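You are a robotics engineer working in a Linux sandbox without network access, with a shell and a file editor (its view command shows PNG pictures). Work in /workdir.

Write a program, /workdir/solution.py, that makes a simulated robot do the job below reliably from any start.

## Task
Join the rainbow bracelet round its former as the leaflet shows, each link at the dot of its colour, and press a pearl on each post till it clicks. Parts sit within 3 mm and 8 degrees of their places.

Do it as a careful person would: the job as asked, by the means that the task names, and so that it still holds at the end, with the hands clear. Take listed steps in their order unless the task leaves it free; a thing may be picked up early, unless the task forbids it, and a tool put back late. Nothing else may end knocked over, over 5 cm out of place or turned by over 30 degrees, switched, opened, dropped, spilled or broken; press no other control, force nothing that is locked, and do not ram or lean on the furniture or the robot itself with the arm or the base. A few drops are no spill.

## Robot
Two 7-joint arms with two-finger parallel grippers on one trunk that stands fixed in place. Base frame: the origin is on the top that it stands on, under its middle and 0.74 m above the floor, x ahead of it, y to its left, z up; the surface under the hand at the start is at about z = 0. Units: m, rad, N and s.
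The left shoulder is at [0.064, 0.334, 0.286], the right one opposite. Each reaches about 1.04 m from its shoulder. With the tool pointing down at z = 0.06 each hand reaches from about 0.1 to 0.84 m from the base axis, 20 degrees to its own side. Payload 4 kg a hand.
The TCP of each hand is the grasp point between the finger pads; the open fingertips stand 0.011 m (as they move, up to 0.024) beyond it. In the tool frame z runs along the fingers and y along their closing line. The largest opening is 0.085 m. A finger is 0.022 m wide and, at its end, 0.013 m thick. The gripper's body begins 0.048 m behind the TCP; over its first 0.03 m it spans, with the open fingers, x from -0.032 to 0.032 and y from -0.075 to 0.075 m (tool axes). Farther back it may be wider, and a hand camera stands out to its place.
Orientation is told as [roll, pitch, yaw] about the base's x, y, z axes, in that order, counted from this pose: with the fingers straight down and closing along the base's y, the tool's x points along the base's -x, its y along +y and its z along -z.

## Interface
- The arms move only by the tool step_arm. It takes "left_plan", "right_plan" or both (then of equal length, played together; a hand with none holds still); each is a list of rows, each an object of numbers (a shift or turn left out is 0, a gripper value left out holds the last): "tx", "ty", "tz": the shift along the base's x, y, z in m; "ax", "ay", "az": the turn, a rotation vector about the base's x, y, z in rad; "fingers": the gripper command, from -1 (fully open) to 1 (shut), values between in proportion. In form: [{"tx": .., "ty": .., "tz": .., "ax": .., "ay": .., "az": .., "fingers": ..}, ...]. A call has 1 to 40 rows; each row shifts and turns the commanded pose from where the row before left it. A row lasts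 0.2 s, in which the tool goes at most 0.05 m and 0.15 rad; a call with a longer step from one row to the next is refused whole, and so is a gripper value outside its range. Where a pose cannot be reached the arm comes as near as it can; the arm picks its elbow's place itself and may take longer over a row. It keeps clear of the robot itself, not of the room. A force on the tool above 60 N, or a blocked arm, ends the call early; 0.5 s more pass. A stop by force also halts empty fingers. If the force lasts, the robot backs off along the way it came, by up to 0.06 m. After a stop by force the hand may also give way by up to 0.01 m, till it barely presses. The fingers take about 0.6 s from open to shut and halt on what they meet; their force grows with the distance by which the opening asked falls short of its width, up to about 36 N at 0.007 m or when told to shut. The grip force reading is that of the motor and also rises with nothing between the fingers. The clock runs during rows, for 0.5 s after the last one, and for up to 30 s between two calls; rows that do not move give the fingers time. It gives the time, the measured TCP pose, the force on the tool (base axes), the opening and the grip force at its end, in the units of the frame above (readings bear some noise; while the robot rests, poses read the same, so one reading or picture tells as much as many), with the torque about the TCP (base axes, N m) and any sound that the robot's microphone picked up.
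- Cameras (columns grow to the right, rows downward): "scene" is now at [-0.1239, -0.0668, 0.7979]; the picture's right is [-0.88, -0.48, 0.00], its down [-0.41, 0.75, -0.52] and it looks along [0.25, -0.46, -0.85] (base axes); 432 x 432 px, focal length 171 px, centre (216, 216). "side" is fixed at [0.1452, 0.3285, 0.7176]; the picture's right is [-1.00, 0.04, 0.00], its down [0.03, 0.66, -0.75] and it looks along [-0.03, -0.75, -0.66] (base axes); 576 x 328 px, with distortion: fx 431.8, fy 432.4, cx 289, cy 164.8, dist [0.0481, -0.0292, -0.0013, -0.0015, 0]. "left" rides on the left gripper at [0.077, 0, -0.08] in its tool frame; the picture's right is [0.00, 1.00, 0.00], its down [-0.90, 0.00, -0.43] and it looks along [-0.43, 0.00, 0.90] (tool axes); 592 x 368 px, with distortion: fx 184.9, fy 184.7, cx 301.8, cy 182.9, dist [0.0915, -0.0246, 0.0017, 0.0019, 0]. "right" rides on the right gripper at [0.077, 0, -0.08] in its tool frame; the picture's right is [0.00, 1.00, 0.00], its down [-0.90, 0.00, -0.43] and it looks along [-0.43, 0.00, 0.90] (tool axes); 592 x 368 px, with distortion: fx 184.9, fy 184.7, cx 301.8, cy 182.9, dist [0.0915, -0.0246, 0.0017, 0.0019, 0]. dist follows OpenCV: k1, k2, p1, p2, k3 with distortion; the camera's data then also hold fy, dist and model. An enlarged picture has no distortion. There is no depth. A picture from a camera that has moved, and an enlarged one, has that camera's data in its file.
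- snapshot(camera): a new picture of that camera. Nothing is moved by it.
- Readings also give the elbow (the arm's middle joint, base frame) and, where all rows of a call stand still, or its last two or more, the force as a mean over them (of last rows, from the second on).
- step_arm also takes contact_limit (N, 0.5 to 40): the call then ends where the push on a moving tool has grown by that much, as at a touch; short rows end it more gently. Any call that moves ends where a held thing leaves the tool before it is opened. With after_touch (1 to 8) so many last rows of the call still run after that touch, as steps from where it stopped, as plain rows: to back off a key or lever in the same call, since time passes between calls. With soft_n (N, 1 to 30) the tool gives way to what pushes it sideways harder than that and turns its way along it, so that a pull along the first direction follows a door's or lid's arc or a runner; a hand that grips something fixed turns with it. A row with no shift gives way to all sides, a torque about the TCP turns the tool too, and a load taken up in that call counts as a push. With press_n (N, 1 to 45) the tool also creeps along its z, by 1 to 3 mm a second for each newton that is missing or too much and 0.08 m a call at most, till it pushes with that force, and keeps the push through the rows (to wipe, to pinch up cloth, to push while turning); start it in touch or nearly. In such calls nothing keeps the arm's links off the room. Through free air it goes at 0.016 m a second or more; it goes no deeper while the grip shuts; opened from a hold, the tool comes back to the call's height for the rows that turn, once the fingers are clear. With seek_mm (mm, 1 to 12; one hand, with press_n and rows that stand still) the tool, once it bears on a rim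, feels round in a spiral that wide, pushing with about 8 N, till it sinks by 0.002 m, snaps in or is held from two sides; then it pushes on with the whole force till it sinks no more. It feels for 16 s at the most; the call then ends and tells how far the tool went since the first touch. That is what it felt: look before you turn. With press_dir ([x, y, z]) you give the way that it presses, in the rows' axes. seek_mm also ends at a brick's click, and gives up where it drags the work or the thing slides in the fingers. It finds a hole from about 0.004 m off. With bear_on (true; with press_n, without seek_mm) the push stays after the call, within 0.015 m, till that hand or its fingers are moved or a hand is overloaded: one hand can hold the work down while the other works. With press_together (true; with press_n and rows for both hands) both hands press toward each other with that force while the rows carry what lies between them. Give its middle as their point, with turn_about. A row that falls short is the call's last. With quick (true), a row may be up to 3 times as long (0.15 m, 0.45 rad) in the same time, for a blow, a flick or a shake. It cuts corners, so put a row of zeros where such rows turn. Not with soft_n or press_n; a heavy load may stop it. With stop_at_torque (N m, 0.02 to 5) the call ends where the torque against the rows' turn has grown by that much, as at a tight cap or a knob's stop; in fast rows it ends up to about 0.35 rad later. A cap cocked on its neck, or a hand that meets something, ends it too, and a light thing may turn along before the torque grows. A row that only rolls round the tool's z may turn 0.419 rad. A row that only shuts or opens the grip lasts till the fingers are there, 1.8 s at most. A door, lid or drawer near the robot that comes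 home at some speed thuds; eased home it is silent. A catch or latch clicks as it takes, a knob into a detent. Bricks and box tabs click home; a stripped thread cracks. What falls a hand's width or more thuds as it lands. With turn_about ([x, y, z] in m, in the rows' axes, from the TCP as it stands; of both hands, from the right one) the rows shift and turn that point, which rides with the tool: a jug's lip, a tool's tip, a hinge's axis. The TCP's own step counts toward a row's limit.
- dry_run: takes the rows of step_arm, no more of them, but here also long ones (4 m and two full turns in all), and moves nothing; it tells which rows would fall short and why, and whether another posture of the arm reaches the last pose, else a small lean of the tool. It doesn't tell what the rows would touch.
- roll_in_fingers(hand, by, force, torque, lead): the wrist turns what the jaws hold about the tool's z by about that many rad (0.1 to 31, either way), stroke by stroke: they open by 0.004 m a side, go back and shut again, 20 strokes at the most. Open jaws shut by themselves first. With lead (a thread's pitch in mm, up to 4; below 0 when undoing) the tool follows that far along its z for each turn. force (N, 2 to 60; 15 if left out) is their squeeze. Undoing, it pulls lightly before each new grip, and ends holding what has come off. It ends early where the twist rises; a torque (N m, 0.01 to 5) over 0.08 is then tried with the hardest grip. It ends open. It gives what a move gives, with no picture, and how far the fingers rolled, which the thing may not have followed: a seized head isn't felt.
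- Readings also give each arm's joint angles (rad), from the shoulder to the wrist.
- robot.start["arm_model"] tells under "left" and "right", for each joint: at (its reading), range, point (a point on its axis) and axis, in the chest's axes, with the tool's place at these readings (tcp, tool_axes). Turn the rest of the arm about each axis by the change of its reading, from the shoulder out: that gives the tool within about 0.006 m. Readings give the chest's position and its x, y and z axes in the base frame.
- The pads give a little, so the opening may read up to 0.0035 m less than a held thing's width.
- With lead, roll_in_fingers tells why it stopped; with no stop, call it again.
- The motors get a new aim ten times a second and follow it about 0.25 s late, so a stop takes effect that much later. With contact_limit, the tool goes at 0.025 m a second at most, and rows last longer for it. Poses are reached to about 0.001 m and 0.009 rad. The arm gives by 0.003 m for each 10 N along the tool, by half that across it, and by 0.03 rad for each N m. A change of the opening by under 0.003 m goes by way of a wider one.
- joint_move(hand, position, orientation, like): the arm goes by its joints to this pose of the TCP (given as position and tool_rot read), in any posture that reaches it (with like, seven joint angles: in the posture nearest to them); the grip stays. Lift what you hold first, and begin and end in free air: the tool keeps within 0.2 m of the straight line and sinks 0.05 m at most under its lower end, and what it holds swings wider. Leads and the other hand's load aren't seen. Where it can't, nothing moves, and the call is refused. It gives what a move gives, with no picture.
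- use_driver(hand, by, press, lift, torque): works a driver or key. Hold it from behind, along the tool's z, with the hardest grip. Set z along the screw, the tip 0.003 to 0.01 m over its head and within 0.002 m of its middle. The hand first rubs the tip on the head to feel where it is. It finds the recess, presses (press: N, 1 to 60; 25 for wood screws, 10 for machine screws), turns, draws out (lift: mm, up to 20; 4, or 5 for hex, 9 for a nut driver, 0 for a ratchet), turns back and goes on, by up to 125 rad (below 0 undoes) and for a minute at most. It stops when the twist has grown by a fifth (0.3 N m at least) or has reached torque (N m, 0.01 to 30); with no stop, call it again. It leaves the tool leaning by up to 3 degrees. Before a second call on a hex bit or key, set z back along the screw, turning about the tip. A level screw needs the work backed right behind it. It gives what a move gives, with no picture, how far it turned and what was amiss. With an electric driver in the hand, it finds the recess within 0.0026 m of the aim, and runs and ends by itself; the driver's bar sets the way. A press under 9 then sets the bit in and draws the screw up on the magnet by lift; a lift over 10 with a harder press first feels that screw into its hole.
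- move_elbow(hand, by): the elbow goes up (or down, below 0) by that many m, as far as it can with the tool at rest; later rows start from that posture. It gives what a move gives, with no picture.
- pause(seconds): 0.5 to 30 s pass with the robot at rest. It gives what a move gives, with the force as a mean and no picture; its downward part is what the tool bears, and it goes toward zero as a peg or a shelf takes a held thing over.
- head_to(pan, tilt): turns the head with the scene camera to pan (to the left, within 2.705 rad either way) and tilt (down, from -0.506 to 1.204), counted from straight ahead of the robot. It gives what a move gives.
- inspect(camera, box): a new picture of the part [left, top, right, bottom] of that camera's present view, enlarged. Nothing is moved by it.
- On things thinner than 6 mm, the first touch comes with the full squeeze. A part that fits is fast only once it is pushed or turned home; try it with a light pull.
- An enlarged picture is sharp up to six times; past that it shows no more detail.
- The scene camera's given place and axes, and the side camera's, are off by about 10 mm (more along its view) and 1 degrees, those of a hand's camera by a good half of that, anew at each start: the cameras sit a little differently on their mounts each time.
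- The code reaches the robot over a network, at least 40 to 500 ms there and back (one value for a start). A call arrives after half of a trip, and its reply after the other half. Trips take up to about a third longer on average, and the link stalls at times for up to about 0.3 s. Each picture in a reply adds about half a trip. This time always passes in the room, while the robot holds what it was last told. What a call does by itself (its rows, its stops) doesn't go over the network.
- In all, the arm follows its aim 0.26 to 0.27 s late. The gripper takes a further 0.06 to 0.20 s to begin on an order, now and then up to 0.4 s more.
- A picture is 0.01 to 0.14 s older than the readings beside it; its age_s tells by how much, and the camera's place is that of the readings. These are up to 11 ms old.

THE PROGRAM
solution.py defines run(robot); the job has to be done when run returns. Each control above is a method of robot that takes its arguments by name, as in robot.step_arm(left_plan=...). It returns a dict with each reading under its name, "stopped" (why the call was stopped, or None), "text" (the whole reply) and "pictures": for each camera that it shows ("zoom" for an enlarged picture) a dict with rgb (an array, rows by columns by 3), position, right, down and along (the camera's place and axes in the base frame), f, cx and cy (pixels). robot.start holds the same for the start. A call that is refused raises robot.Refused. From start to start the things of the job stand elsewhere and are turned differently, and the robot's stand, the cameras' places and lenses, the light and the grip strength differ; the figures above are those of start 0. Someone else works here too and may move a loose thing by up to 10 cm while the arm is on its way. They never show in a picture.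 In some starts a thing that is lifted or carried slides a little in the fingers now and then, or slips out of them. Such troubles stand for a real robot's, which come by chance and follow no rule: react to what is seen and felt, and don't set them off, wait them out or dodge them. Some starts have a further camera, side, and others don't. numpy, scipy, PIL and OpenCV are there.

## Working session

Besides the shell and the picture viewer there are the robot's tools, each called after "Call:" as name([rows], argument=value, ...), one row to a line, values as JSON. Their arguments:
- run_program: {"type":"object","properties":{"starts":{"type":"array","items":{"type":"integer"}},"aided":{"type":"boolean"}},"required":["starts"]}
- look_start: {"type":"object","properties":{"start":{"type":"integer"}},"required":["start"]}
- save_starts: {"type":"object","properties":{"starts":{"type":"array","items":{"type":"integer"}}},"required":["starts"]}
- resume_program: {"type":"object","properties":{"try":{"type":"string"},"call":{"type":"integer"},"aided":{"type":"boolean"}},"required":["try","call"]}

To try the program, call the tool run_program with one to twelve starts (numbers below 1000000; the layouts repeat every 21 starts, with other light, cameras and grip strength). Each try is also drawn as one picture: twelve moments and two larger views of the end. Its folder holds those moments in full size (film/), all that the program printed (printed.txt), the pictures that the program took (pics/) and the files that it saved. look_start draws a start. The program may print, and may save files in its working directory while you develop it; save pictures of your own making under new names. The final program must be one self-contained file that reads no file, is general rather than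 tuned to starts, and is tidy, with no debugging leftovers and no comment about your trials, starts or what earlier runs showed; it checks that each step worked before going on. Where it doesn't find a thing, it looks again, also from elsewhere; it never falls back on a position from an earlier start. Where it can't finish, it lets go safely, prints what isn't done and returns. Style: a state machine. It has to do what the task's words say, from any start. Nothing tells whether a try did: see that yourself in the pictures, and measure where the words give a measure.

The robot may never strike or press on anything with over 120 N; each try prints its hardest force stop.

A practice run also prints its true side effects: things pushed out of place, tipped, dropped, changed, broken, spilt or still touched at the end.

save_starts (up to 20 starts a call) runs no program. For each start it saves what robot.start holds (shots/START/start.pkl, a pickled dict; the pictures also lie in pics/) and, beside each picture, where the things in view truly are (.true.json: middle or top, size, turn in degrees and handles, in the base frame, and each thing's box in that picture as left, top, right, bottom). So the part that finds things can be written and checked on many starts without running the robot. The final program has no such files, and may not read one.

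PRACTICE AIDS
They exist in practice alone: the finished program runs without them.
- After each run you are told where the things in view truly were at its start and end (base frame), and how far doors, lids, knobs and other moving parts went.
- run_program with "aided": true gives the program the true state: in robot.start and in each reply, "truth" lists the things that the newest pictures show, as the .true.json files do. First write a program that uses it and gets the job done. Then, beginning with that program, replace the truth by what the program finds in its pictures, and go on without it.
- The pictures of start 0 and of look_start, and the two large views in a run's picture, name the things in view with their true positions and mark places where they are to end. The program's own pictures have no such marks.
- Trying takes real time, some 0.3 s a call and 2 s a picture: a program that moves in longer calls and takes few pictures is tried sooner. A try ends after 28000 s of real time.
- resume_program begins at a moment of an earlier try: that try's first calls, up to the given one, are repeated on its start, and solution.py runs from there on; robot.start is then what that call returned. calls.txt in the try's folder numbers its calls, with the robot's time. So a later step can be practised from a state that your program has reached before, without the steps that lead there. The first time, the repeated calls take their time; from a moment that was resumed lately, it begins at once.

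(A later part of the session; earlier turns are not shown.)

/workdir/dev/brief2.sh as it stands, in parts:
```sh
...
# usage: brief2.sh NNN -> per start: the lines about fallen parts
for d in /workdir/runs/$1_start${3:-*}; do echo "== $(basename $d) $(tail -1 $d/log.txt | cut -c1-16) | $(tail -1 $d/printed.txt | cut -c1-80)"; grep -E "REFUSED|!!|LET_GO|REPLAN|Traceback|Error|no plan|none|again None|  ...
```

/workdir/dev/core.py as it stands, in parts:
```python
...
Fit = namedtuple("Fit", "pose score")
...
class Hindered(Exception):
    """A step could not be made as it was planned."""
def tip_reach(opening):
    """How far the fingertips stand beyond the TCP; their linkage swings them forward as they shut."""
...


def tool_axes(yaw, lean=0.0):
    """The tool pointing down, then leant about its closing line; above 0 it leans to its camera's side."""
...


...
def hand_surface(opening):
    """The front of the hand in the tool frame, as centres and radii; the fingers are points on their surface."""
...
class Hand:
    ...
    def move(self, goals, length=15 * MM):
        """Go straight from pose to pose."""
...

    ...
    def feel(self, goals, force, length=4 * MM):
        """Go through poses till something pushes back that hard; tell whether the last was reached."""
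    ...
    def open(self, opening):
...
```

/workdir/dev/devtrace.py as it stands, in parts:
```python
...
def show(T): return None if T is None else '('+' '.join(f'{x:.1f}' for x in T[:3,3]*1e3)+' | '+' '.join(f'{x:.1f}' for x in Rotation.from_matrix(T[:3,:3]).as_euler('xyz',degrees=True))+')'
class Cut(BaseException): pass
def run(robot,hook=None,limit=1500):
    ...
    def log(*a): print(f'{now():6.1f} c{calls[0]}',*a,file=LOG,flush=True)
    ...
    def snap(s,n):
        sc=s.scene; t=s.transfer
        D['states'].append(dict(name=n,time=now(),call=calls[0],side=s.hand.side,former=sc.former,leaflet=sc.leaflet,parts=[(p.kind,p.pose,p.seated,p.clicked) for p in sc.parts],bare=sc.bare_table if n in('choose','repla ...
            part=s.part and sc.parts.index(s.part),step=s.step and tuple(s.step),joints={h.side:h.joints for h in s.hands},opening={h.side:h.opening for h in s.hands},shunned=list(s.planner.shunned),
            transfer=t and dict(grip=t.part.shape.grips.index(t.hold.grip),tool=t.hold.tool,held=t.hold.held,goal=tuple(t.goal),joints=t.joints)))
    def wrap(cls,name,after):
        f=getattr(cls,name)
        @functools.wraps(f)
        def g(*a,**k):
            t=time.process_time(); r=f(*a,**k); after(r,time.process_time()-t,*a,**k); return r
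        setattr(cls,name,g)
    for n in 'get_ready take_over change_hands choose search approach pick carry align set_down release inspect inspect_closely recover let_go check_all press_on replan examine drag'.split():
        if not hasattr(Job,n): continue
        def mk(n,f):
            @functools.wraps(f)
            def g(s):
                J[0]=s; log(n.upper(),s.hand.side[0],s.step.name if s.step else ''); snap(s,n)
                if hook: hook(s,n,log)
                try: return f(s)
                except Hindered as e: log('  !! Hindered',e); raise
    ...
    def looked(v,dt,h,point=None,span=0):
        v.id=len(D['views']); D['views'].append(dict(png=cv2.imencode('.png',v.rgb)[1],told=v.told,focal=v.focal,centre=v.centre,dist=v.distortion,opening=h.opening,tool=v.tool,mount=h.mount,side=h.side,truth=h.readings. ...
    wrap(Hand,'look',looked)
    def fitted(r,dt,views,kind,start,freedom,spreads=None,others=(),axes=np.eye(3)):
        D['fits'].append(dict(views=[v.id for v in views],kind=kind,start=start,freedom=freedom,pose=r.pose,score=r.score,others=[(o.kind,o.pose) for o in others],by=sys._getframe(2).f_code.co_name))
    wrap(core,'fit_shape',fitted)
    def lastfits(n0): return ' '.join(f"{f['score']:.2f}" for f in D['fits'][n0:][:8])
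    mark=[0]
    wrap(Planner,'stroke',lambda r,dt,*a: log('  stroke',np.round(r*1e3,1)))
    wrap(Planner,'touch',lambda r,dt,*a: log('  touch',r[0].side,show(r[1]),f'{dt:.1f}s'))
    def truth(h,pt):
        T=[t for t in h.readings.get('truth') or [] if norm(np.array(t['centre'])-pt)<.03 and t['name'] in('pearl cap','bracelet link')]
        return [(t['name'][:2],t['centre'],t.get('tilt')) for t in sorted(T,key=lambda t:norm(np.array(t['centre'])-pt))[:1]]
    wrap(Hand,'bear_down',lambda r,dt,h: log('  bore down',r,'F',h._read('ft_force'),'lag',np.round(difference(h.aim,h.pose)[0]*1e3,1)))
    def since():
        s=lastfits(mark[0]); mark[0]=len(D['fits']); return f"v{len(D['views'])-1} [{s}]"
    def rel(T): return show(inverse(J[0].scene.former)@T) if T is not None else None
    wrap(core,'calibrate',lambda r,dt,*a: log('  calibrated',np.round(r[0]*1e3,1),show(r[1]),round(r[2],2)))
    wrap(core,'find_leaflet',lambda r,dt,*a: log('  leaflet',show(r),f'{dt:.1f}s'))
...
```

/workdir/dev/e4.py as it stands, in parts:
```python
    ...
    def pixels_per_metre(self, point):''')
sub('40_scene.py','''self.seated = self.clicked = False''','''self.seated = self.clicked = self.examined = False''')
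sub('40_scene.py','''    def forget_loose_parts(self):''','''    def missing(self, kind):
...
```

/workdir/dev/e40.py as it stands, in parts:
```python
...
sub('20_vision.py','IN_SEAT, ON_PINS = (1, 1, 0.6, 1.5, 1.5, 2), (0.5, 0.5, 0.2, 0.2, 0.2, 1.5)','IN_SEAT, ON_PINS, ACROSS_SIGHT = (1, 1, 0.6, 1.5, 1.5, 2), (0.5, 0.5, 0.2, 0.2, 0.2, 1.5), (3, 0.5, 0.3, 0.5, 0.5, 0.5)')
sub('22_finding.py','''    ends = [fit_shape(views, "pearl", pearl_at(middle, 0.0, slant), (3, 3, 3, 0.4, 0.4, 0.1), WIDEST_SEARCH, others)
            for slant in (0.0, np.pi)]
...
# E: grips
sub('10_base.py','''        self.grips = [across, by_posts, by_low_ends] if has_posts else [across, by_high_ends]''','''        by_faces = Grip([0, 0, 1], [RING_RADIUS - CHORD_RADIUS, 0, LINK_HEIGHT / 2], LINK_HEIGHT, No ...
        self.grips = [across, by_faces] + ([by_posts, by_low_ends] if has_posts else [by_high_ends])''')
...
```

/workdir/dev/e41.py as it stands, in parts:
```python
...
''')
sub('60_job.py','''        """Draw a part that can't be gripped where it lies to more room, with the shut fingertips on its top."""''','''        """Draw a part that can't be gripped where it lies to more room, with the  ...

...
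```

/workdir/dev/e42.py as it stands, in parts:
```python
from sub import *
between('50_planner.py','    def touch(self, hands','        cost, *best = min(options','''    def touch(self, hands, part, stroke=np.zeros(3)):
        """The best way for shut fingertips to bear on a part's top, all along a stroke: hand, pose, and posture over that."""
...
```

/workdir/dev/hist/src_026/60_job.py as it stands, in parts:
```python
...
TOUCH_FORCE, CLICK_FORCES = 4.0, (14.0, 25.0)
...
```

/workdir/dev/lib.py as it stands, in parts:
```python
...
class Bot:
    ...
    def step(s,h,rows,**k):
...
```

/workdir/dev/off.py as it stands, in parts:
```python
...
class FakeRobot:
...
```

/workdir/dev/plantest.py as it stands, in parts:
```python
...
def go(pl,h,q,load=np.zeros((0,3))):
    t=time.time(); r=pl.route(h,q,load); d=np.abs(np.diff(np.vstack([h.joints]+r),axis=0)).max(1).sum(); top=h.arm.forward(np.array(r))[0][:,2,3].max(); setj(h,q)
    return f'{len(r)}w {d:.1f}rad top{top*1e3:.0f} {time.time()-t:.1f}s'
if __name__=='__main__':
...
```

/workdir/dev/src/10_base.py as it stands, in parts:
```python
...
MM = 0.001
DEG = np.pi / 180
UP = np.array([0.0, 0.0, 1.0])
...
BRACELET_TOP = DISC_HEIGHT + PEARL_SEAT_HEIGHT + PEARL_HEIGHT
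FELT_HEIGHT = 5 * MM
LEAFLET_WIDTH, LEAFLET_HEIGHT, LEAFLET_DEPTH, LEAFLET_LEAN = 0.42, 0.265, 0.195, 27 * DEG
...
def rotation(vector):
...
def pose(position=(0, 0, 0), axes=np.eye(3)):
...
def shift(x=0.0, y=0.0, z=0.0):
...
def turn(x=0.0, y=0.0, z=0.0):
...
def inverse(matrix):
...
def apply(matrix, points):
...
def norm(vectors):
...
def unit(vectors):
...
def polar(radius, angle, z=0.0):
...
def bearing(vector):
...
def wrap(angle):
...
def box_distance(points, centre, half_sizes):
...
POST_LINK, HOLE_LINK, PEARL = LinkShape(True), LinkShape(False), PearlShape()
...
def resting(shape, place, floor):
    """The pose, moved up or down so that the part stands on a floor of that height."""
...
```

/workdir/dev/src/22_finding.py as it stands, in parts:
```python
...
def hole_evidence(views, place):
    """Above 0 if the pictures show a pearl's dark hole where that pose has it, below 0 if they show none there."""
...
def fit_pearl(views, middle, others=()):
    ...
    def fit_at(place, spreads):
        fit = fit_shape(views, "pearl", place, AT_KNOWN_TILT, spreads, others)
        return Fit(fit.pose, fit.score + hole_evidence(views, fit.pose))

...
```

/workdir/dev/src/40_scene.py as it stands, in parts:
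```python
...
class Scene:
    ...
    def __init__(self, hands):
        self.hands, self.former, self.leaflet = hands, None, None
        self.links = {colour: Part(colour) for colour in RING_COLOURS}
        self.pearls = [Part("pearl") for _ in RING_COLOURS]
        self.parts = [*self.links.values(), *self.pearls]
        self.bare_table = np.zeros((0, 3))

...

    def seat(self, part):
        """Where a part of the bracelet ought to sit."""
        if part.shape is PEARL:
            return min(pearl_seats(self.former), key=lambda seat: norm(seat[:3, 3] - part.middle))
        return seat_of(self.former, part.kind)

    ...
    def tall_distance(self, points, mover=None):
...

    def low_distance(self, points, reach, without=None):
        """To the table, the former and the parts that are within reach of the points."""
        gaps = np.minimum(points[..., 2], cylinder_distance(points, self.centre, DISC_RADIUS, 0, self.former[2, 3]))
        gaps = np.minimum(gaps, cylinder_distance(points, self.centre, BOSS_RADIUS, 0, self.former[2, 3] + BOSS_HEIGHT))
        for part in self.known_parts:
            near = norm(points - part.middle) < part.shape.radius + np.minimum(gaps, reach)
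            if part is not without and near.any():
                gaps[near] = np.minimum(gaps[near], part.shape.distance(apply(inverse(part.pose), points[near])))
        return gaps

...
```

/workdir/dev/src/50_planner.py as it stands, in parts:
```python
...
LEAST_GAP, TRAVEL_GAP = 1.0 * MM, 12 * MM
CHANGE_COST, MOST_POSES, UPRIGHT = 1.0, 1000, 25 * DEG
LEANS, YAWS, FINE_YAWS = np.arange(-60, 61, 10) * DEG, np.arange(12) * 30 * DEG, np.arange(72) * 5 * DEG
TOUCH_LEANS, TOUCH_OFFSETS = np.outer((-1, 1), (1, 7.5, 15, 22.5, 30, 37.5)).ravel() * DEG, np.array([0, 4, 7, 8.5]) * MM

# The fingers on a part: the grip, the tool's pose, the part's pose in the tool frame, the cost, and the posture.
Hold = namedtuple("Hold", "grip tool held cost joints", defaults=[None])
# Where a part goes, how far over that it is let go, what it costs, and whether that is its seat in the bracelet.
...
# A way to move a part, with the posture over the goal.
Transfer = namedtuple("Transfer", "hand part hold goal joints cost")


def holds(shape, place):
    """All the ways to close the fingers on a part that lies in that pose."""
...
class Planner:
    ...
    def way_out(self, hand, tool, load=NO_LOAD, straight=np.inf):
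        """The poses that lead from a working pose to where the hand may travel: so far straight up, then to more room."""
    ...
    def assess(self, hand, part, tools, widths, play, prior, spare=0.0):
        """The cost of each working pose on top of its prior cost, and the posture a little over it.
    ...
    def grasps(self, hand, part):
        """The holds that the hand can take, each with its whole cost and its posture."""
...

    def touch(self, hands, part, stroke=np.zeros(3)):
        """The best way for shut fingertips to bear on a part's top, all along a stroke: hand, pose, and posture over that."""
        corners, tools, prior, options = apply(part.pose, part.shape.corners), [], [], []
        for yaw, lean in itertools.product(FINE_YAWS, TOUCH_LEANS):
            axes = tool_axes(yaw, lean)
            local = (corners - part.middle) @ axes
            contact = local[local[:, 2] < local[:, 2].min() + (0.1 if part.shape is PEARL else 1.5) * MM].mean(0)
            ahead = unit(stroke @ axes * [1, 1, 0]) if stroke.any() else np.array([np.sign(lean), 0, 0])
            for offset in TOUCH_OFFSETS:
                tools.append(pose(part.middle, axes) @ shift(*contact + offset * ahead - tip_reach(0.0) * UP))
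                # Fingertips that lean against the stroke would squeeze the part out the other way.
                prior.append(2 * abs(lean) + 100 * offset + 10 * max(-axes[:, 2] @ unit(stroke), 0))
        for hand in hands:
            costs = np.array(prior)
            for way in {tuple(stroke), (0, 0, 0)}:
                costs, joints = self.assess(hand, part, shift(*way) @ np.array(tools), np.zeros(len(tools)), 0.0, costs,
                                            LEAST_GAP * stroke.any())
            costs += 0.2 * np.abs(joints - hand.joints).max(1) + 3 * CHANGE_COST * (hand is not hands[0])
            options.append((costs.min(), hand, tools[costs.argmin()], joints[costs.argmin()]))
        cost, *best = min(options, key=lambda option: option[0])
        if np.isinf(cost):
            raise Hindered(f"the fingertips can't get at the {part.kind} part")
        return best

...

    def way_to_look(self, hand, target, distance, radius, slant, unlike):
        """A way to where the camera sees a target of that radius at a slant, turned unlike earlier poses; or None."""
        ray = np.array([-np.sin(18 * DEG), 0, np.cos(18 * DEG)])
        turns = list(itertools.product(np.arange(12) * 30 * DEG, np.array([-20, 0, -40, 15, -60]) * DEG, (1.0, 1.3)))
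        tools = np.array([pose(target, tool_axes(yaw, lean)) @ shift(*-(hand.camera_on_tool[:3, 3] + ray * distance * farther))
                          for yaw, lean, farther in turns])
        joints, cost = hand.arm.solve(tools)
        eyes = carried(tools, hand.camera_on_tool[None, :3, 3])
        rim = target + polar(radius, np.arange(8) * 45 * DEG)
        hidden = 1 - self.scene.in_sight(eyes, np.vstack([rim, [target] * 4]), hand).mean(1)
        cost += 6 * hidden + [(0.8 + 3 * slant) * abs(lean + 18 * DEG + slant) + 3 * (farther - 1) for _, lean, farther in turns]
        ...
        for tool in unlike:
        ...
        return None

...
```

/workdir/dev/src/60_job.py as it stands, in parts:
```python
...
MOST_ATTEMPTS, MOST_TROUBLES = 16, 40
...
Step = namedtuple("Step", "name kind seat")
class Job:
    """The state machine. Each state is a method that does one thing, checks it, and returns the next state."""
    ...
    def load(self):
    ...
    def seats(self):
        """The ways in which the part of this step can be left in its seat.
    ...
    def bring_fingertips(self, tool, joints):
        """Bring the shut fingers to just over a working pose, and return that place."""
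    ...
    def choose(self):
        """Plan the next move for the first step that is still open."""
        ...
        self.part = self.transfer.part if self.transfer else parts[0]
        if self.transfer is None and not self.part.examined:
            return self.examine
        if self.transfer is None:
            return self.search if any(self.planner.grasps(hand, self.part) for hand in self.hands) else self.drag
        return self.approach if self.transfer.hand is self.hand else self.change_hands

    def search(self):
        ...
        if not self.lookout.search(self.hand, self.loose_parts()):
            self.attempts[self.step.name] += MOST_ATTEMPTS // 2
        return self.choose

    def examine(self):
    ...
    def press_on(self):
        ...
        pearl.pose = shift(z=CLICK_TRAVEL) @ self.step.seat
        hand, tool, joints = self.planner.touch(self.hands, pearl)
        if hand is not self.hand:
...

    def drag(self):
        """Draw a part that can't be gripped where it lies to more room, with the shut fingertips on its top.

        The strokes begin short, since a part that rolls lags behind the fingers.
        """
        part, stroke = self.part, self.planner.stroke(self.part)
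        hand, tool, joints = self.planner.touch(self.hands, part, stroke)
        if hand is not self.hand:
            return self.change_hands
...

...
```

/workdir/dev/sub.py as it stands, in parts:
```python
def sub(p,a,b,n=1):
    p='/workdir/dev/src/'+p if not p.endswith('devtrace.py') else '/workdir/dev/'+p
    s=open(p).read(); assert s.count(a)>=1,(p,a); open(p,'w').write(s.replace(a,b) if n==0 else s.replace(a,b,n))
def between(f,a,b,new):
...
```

```bash
cd /workdir/dev; python3 - <<'E'
from sub import *
sub('22_finding.py','return Fit(fit.pose, fit.score + hole_evidence(views, fit.pose))','return Fit(fit.pose, fit.score + min(hole_evidence(views, fit.pose), fit.score / 2))')
sub('10_base.py','FELT_HEIGHT = 5 * MM','FELT_LENGTH, FELT_WIDTH, FELT_HEIGHT = 0.31, 0.05, 5 * MM')
sub('40_scene.py','self.hands, self.former, self.leaflet = hands, None, None','self.hands, self.former, self.leaflet, self.felt = hands, None, None, None')
sub('40_scene.py','''        """To the table, the former and the parts that are within reach of the points."""
''','''        """To the table, the former and the parts within reach of the points; to the felt, unless the part left out is on it."""
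''')
sub('40_scene.py','''        for part in self.known_parts:
            near = norm(points - part.middle) < part.shape.radius + np.minimum(gaps, reach)
''','''        if self.felt is not None and without is not None and self.felt_distance(without.middle * [1, 1, 0]) > 0:
            gaps = np.minimum(gaps, self.felt_distance(points))
        for part in self.known_parts:
            near = norm(points - part.middle) < part.shape.radius + np.minimum(gaps, reach)
''')
sub('40_scene.py','''    def low_distance(''','''    def felt_distance(self, points):
        return box_distance(apply(inverse(self.felt), points), np.zeros(3), np.array([FELT_LENGTH / 2, FELT_WIDTH / 2, FELT_HEIGHT]))

    def low_distance(''')
sub('40_scene.py','''    def seat(self, part):''','''    def note_felt(self):
        """The felt pad lies under the row of pearls, as long as none has been taken."""
        row = np.array([pearl.middle for pearl in self.pearls if pearl.pose is not None and not pearl.seated])
        if self.felt is None and len(row) == len(self.pearls):
            along = np.linalg.svd(row - row.mean(0))[2][0]
            self.felt = pose((*row.mean(0)[:2], self.table), rotation(bearing(along) * UP))

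    def seat(self, part):''')
sub('60_job.py','''            self.attempts[self.step.name] += MOST_ATTEMPTS // 2
''','''            self.attempts[self.step.name] += MOST_ATTEMPTS // 2
        self.scene.note_felt()
''')
between('50_planner.py','    def touch(self','    def way_to_look','''    def sweep(self, hands, part, tools, strokes, prior):
        """The best of these ways for the shut fingers, each from a pose along a stroke; None if none is free."""
        options = []
        for hand in hands:
            costs = np.array(prior)
            for share in (1, 0.5, 0) if strokes.any() else (0,):
                moved = tools.copy()
                moved[:, :3, 3] += share * strokes
                costs, joints = self.assess(hand, part, moved, np.zeros(len(tools)), 0.0, costs, LEAST_GAP * strokes.any())
            costs += 0.2 * np.abs(joints - hand.joints).max(1) + 3 * CHANGE_COST * (hand is not hands[0])
            best = costs.argmin()
            options.append(Sweep(hand, tools[best], strokes[best], joints[best], costs[best]))
        return min((option for option in options if np.isfinite(option.cost)), key=lambda option: option.cost, default=None)

    def touch(self, hands, part, stroke=np.zeros(3)):
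        """The best way for the shut fingertips to bear on a part's top, all along a stroke."""
        corners, tools, prior = apply(part.pose, part.shape.corners), [], []
        for yaw, lean in itertools.product(FINE_YAWS, TOUCH_LEANS):
            axes = tool_axes(yaw, lean)
            local = (corners - part.middle) @ axes
            contact = local[local[:, 2] < local[:, 2].min() + (0.1 if part.shape is PEARL else 1.5) * MM].mean(0)
            ahead = unit(stroke @ axes * [1, 1, 0]) if stroke.any() else np.array([np.sign(lean), 0, 0])
            for offset in TOUCH_OFFSETS:
                tools.append(pose(part.middle, axes) @ shift(*contact + offset * ahead - tip_reach(0.0) * UP))
                # Fingertips that lean against the stroke would squeeze the part out the other way.
                prior.append(2 * abs(lean) + 100 * offset + 10 * max(-axes[:, 2] @ unit(stroke), 0))
        sweep = self.sweep(hands, part, np.array(tools), np.tile(stroke, (len(tools), 1)), prior)
        if sweep is None:
            raise Hindered(f"the fingertips can't get at the {part.kind} part")
        return sweep

    def push(self, hands, part):
        """The best way for the shut fingertips to push a part from behind to more room; None if there is none."""
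        corners, tips = apply(part.pose, part.shape.corners), hand_surface(0.0)[0][hand_surface(0.0)[1] == 0]
        floor, top, options = corners[:, 2].min(), corners[:, 2].max(), []
        for (stroke, gain), yaw, lean in itertools.product(self.strokes(part, (15, 30, 45))[:36], YAWS, PUSH_LEANS):
            axes, ahead = tool_axes(yaw + bearing(stroke), lean), unit(stroke)
            points, aside = tips @ axes.T, np.cross(UP, ahead)
            for height in floor + np.array([0.2, 0.45]) * (top - floor) if gain > 0.02 else ():
                level = points[points[:, 2] - points[:, 2].min() + height < top + 2 * MM]
                front = level[level @ ahead > (level @ ahead).max() - 3 * MM] @ aside
                place = (ahead * ((corners @ ahead).min() - (level @ ahead).max() - 2.5 * MM)
                         + aside * (part.middle @ aside - front.mean()) + UP * (height - points[:, 2].min()))
                options.append((pose(place, axes), stroke + 2.5 * MM * ahead, 2 * (np.ptp(front) < 10 * MM) + abs(lean) - 15 * gain))
        return self.sweep(hands, part, *map(np.array, zip(*options))) if options else None

    def strokes(self, part, lengths):
        """Level ways (of these lengths in mm) for a part in a corner, with the room that it gains on each; the best first."""
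        strokes = np.vstack([np.zeros(3), *polar(np.array(lengths)[:, None] * MM, FINE_YAWS[::3])])
        body = apply(part.pose, part.shape.corners) + 1.5 * MM * UP
        ways = body + strokes[:, None, None] * np.linspace(0.2, 1, 5)[:, None, None]
        blocked = self.scene.low_distance(ways, 5 * MM, part).min((1, 2)) < -1.5 * MM
        round_about = part.middle + 3 * MM * UP + polar(part.shape.radius + np.array([5, 12, 20])[:, None] * MM, YAWS).reshape(-1, 3)
        low = (self.scene.low_distance(round_about + strokes[:, None], 5 * MM, part) > 0).mean(1)
        room = low + 5 * np.minimum(self.scene.tall_distance(part.middle + strokes), 0.1)
        return sorted(zip(strokes[1:], (room - room[0] - blocked)[1:]), key=lambda stroke: -stroke[1])

''')
sub('50_planner.py','''
# The fingers on a part''','''PUSH_LEANS = np.array([0, -20, 20, -38, 38, -55, 55]) * DEG

# The fingers on a part''')
sub('50_planner.py','''"hand part hold goal joints cost")
''','''"hand part hold goal joints cost")
# A way for the shut fingers: from the tool's pose along a level stroke, with the posture over its beginning.
Sweep = namedtuple("Sweep", "hand tool stroke joints cost")
''')
sub('60_job.py','''        if self.transfer is None and not self.part.examined:
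            return self.examine
        if self.transfer is None:
            return self.search if any(self.planner.grasps(hand, self.part) for hand in self.hands) else self.drag
''','''        if self.transfer is None:
            return self.push if self.part.examined else self.examine
''')
sub('60_job.py','hand, tool, joints = self.planner.touch(self.hands, pearl)','hand, tool, _, joints, _ = self.planner.touch(self.hands, pearl)')
sub('60_job.py','''    def drag(self):
        """Draw a part that can't be gripped where it lies to more room, with the shut fingertips on its top.
''','''    def push(self):
        """Push a part that can't be gripped where it lies to more room, with the shut fingertips behind it."""
        part, sweep = self.part, self.planner.push(self.hands, self.part)
        if sweep is None:
            return self.drag
        hand, tool, stroke, joints, _ = sweep
        if hand is not self.hand:
            return self.change_hands
        self.bring_fingertips(tool, joints)
        if not hand.feel([tool, shift(*stroke) @ tool], TOUCH_FORCE, 3 * MM):
            self.planner.shunned.append(tool)
        moved = (hand.pose - tool)[:3, 3] * [1, 1, 0]
        hand.move(self.planner.way_out(hand, shift(*-2 * MM * unit(stroke)) @ hand.aim), 6 * MM)
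        part.pose, self.risked = shift(*moved) @ part.pose, None
        return self.examine

    def drag(self):
        """Draw a part that can't be pushed to more room, with the shut fingertips on its top.
''')
sub('60_job.py','''        part, stroke = self.part, self.planner.stroke(self.part)
        hand, tool, joints = self.planner.touch(self.hands, part, stroke)
''','''        part = self.part
        hand, tool, stroke, joints, _ = self.planner.touch(self.hands, part, self.planner.strokes(part, (12, 24))[0][0])
''')
sub('devtrace.py','''    wrap(Planner,'stroke',lambda r,dt,*a: log('  stroke',np.round(r*1e3,1)))
    wrap(Planner,'touch',lambda r,dt,*a: log('  touch',r[0].side,show(r[1]),f'{dt:.1f}s'))
''','''    wrap(Planner,'sweep',lambda r,dt,*a: log('  sweep',*(['none'] if r is None else [r.hand.side,show(r.tool),np.round(r.stroke*1e3),f'cost {r.cost:.1f}']),f'{dt:.1f}s'))
''')
sub('devtrace.py','examine drag','examine drag push')
sub('devtrace.py','former=sc.former,leaflet=sc.leaflet,','former=sc.former,leaflet=sc.leaflet,felt=sc.felt,')
E
sed -i 's/DRAG|stroke/DRAG|PUSH|sweep/' brief2.sh; python3 build.py; cat > st.py <<'E'
"""rebuild a Job from a logged state"""
from off import *
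from devtrace import show
def job_at(run,start,time,name=None):
    D=pickle.load(open(f'/workdir/runs/{run}_start{start}/data.pkl','rb'))
    st=[s for s in D['states'] if s['time']>=time-.06 and (name is None or s['name']==name)][0]
    job=Job(FakeRobot(start%21)); sc=job.scene; sc.former,sc.leaflet,sc.felt=st['former'],st['leaflet'],st.get('felt')
    for p,(k,T,se,cl) in zip(sc.parts,st['parts']): p.pose,p.seated,p.clicked=T,se,cl
    sc.bare_table=[s['bare'] for s in D['states'] if s['bare'] is not None and s['time']<=st['time']][-1]
    job.hands.sort(key=lambda h:h.side!=st['side'])
    for h in job.hands: h.readings[h.side+'_joint angles']=st['joints'][h.side]; h.readings[h.side+'_opening']=st['opening'][h.side]
    job.step=st['step'] and Step(*st['step']); job.part=st['part'] is not None and sc.parts[st['part']]
    return job
E
cat > t53.py <<'E'
from st import *
import time
def rep(job,part):
    t=time.time(); g=[len(job.planner.grasps(h,part)) for h in job.hands]; r=job.planner.push(job.hands,part)
    print(np.round(part.middle*1e3),'grasps',g,*(['none'] if r is None else [r.hand.side,show(r.tool),np.round(r.stroke*1e3),f'cost {r.cost:.1f}']),f'{time.time()-t:.1f}s')
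for t in (822.4,883,957.1,1100,1300):
    job=job_at('035',64,t,'drag'); rep(job,job.part)
job=job_at('035',60,851.4); g=job.scene.links['green']; g.pose=pose((.1215,-.2938,.0125),rotation(UP*-119.9*DEG)); rep(job,g); g.examined=True
t=job.planner.choose(job.hands,[g],job.seats()); print(t and (t.hand.side,t.goal.is_seat,t.cost))
job=job_at('035',63,1206.8,'drag'); p=job.part; sc=job.scene
for xy,z in (((.06+.047,-.36),0),((.06,-.33+.048),0),((.02,-.29),0),((.155,-.269+.023),.0183),((.155+.049,-.269),.0123),((.155-.035,-.269-.035),.0123),((.155-.062,-.269-.038),0),((.05,-.04),0)):
    p.pose=resting(PEARL,pose((*xy,0))@turn(z=1)@turn(y=85*DEG)@shift(*-PEARL.middle),z); rep(job,p)
E
python3 t53.py
```

```text
[ 103. -368.    9.] grasps [0, 0] none 1.2s
[ 103. -364.    8.] grasps [0, 0] none 1.1s
[ 103. -356.    8.] grasps [0, 0] none 1.2s
[ 101. -348.    9.] grasps [0, 0] none 1.3s
[ 100. -348.    8.] grasps [0, 0] none 1.3s
[ 120. -296.   23.] grasps [0, 0] none 0.8s
None
[ 107. -360.    7.] grasps [0, 0] none 1.3s
[  60. -282.    7.] grasps [0, 0] none 1.0s
[  20. -290.    7.] grasps [0, 0] none 1.3s
[ 155. -246.   25.] grasps [0, 0] none 1.4s
[ 204. -269.   19.] grasps [0, 0] none 3.3s
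[ 120. -304.   19.] grasps [0, 0] none 1.6s
[  93. -307.    7.] grasps [0, 0] none 1.2s
[ 50. -40.   7.] grasps [0, 0] none 1.3s
```

```bash
cd /workdir && wc -l dev/src/*.py && cat solution.py
```

```text
   304 dev/src/10_base.py
   261 dev/src/20_vision.py
   175 dev/src/22_finding.py
    69 dev/src/25_arm.py
   230 dev/src/30_hand.py
   183 dev/src/40_scene.py
   355 dev/src/50_planner.py
   213 dev/src/55_lookout.py
   416 dev/src/60_job.py
  2206 total
import sys; sys.path.insert(0,'/workdir/dev')
import ex5
def run(robot): ex5.run(robot,links=0.3,pearls=0.3,limit=2200)
```

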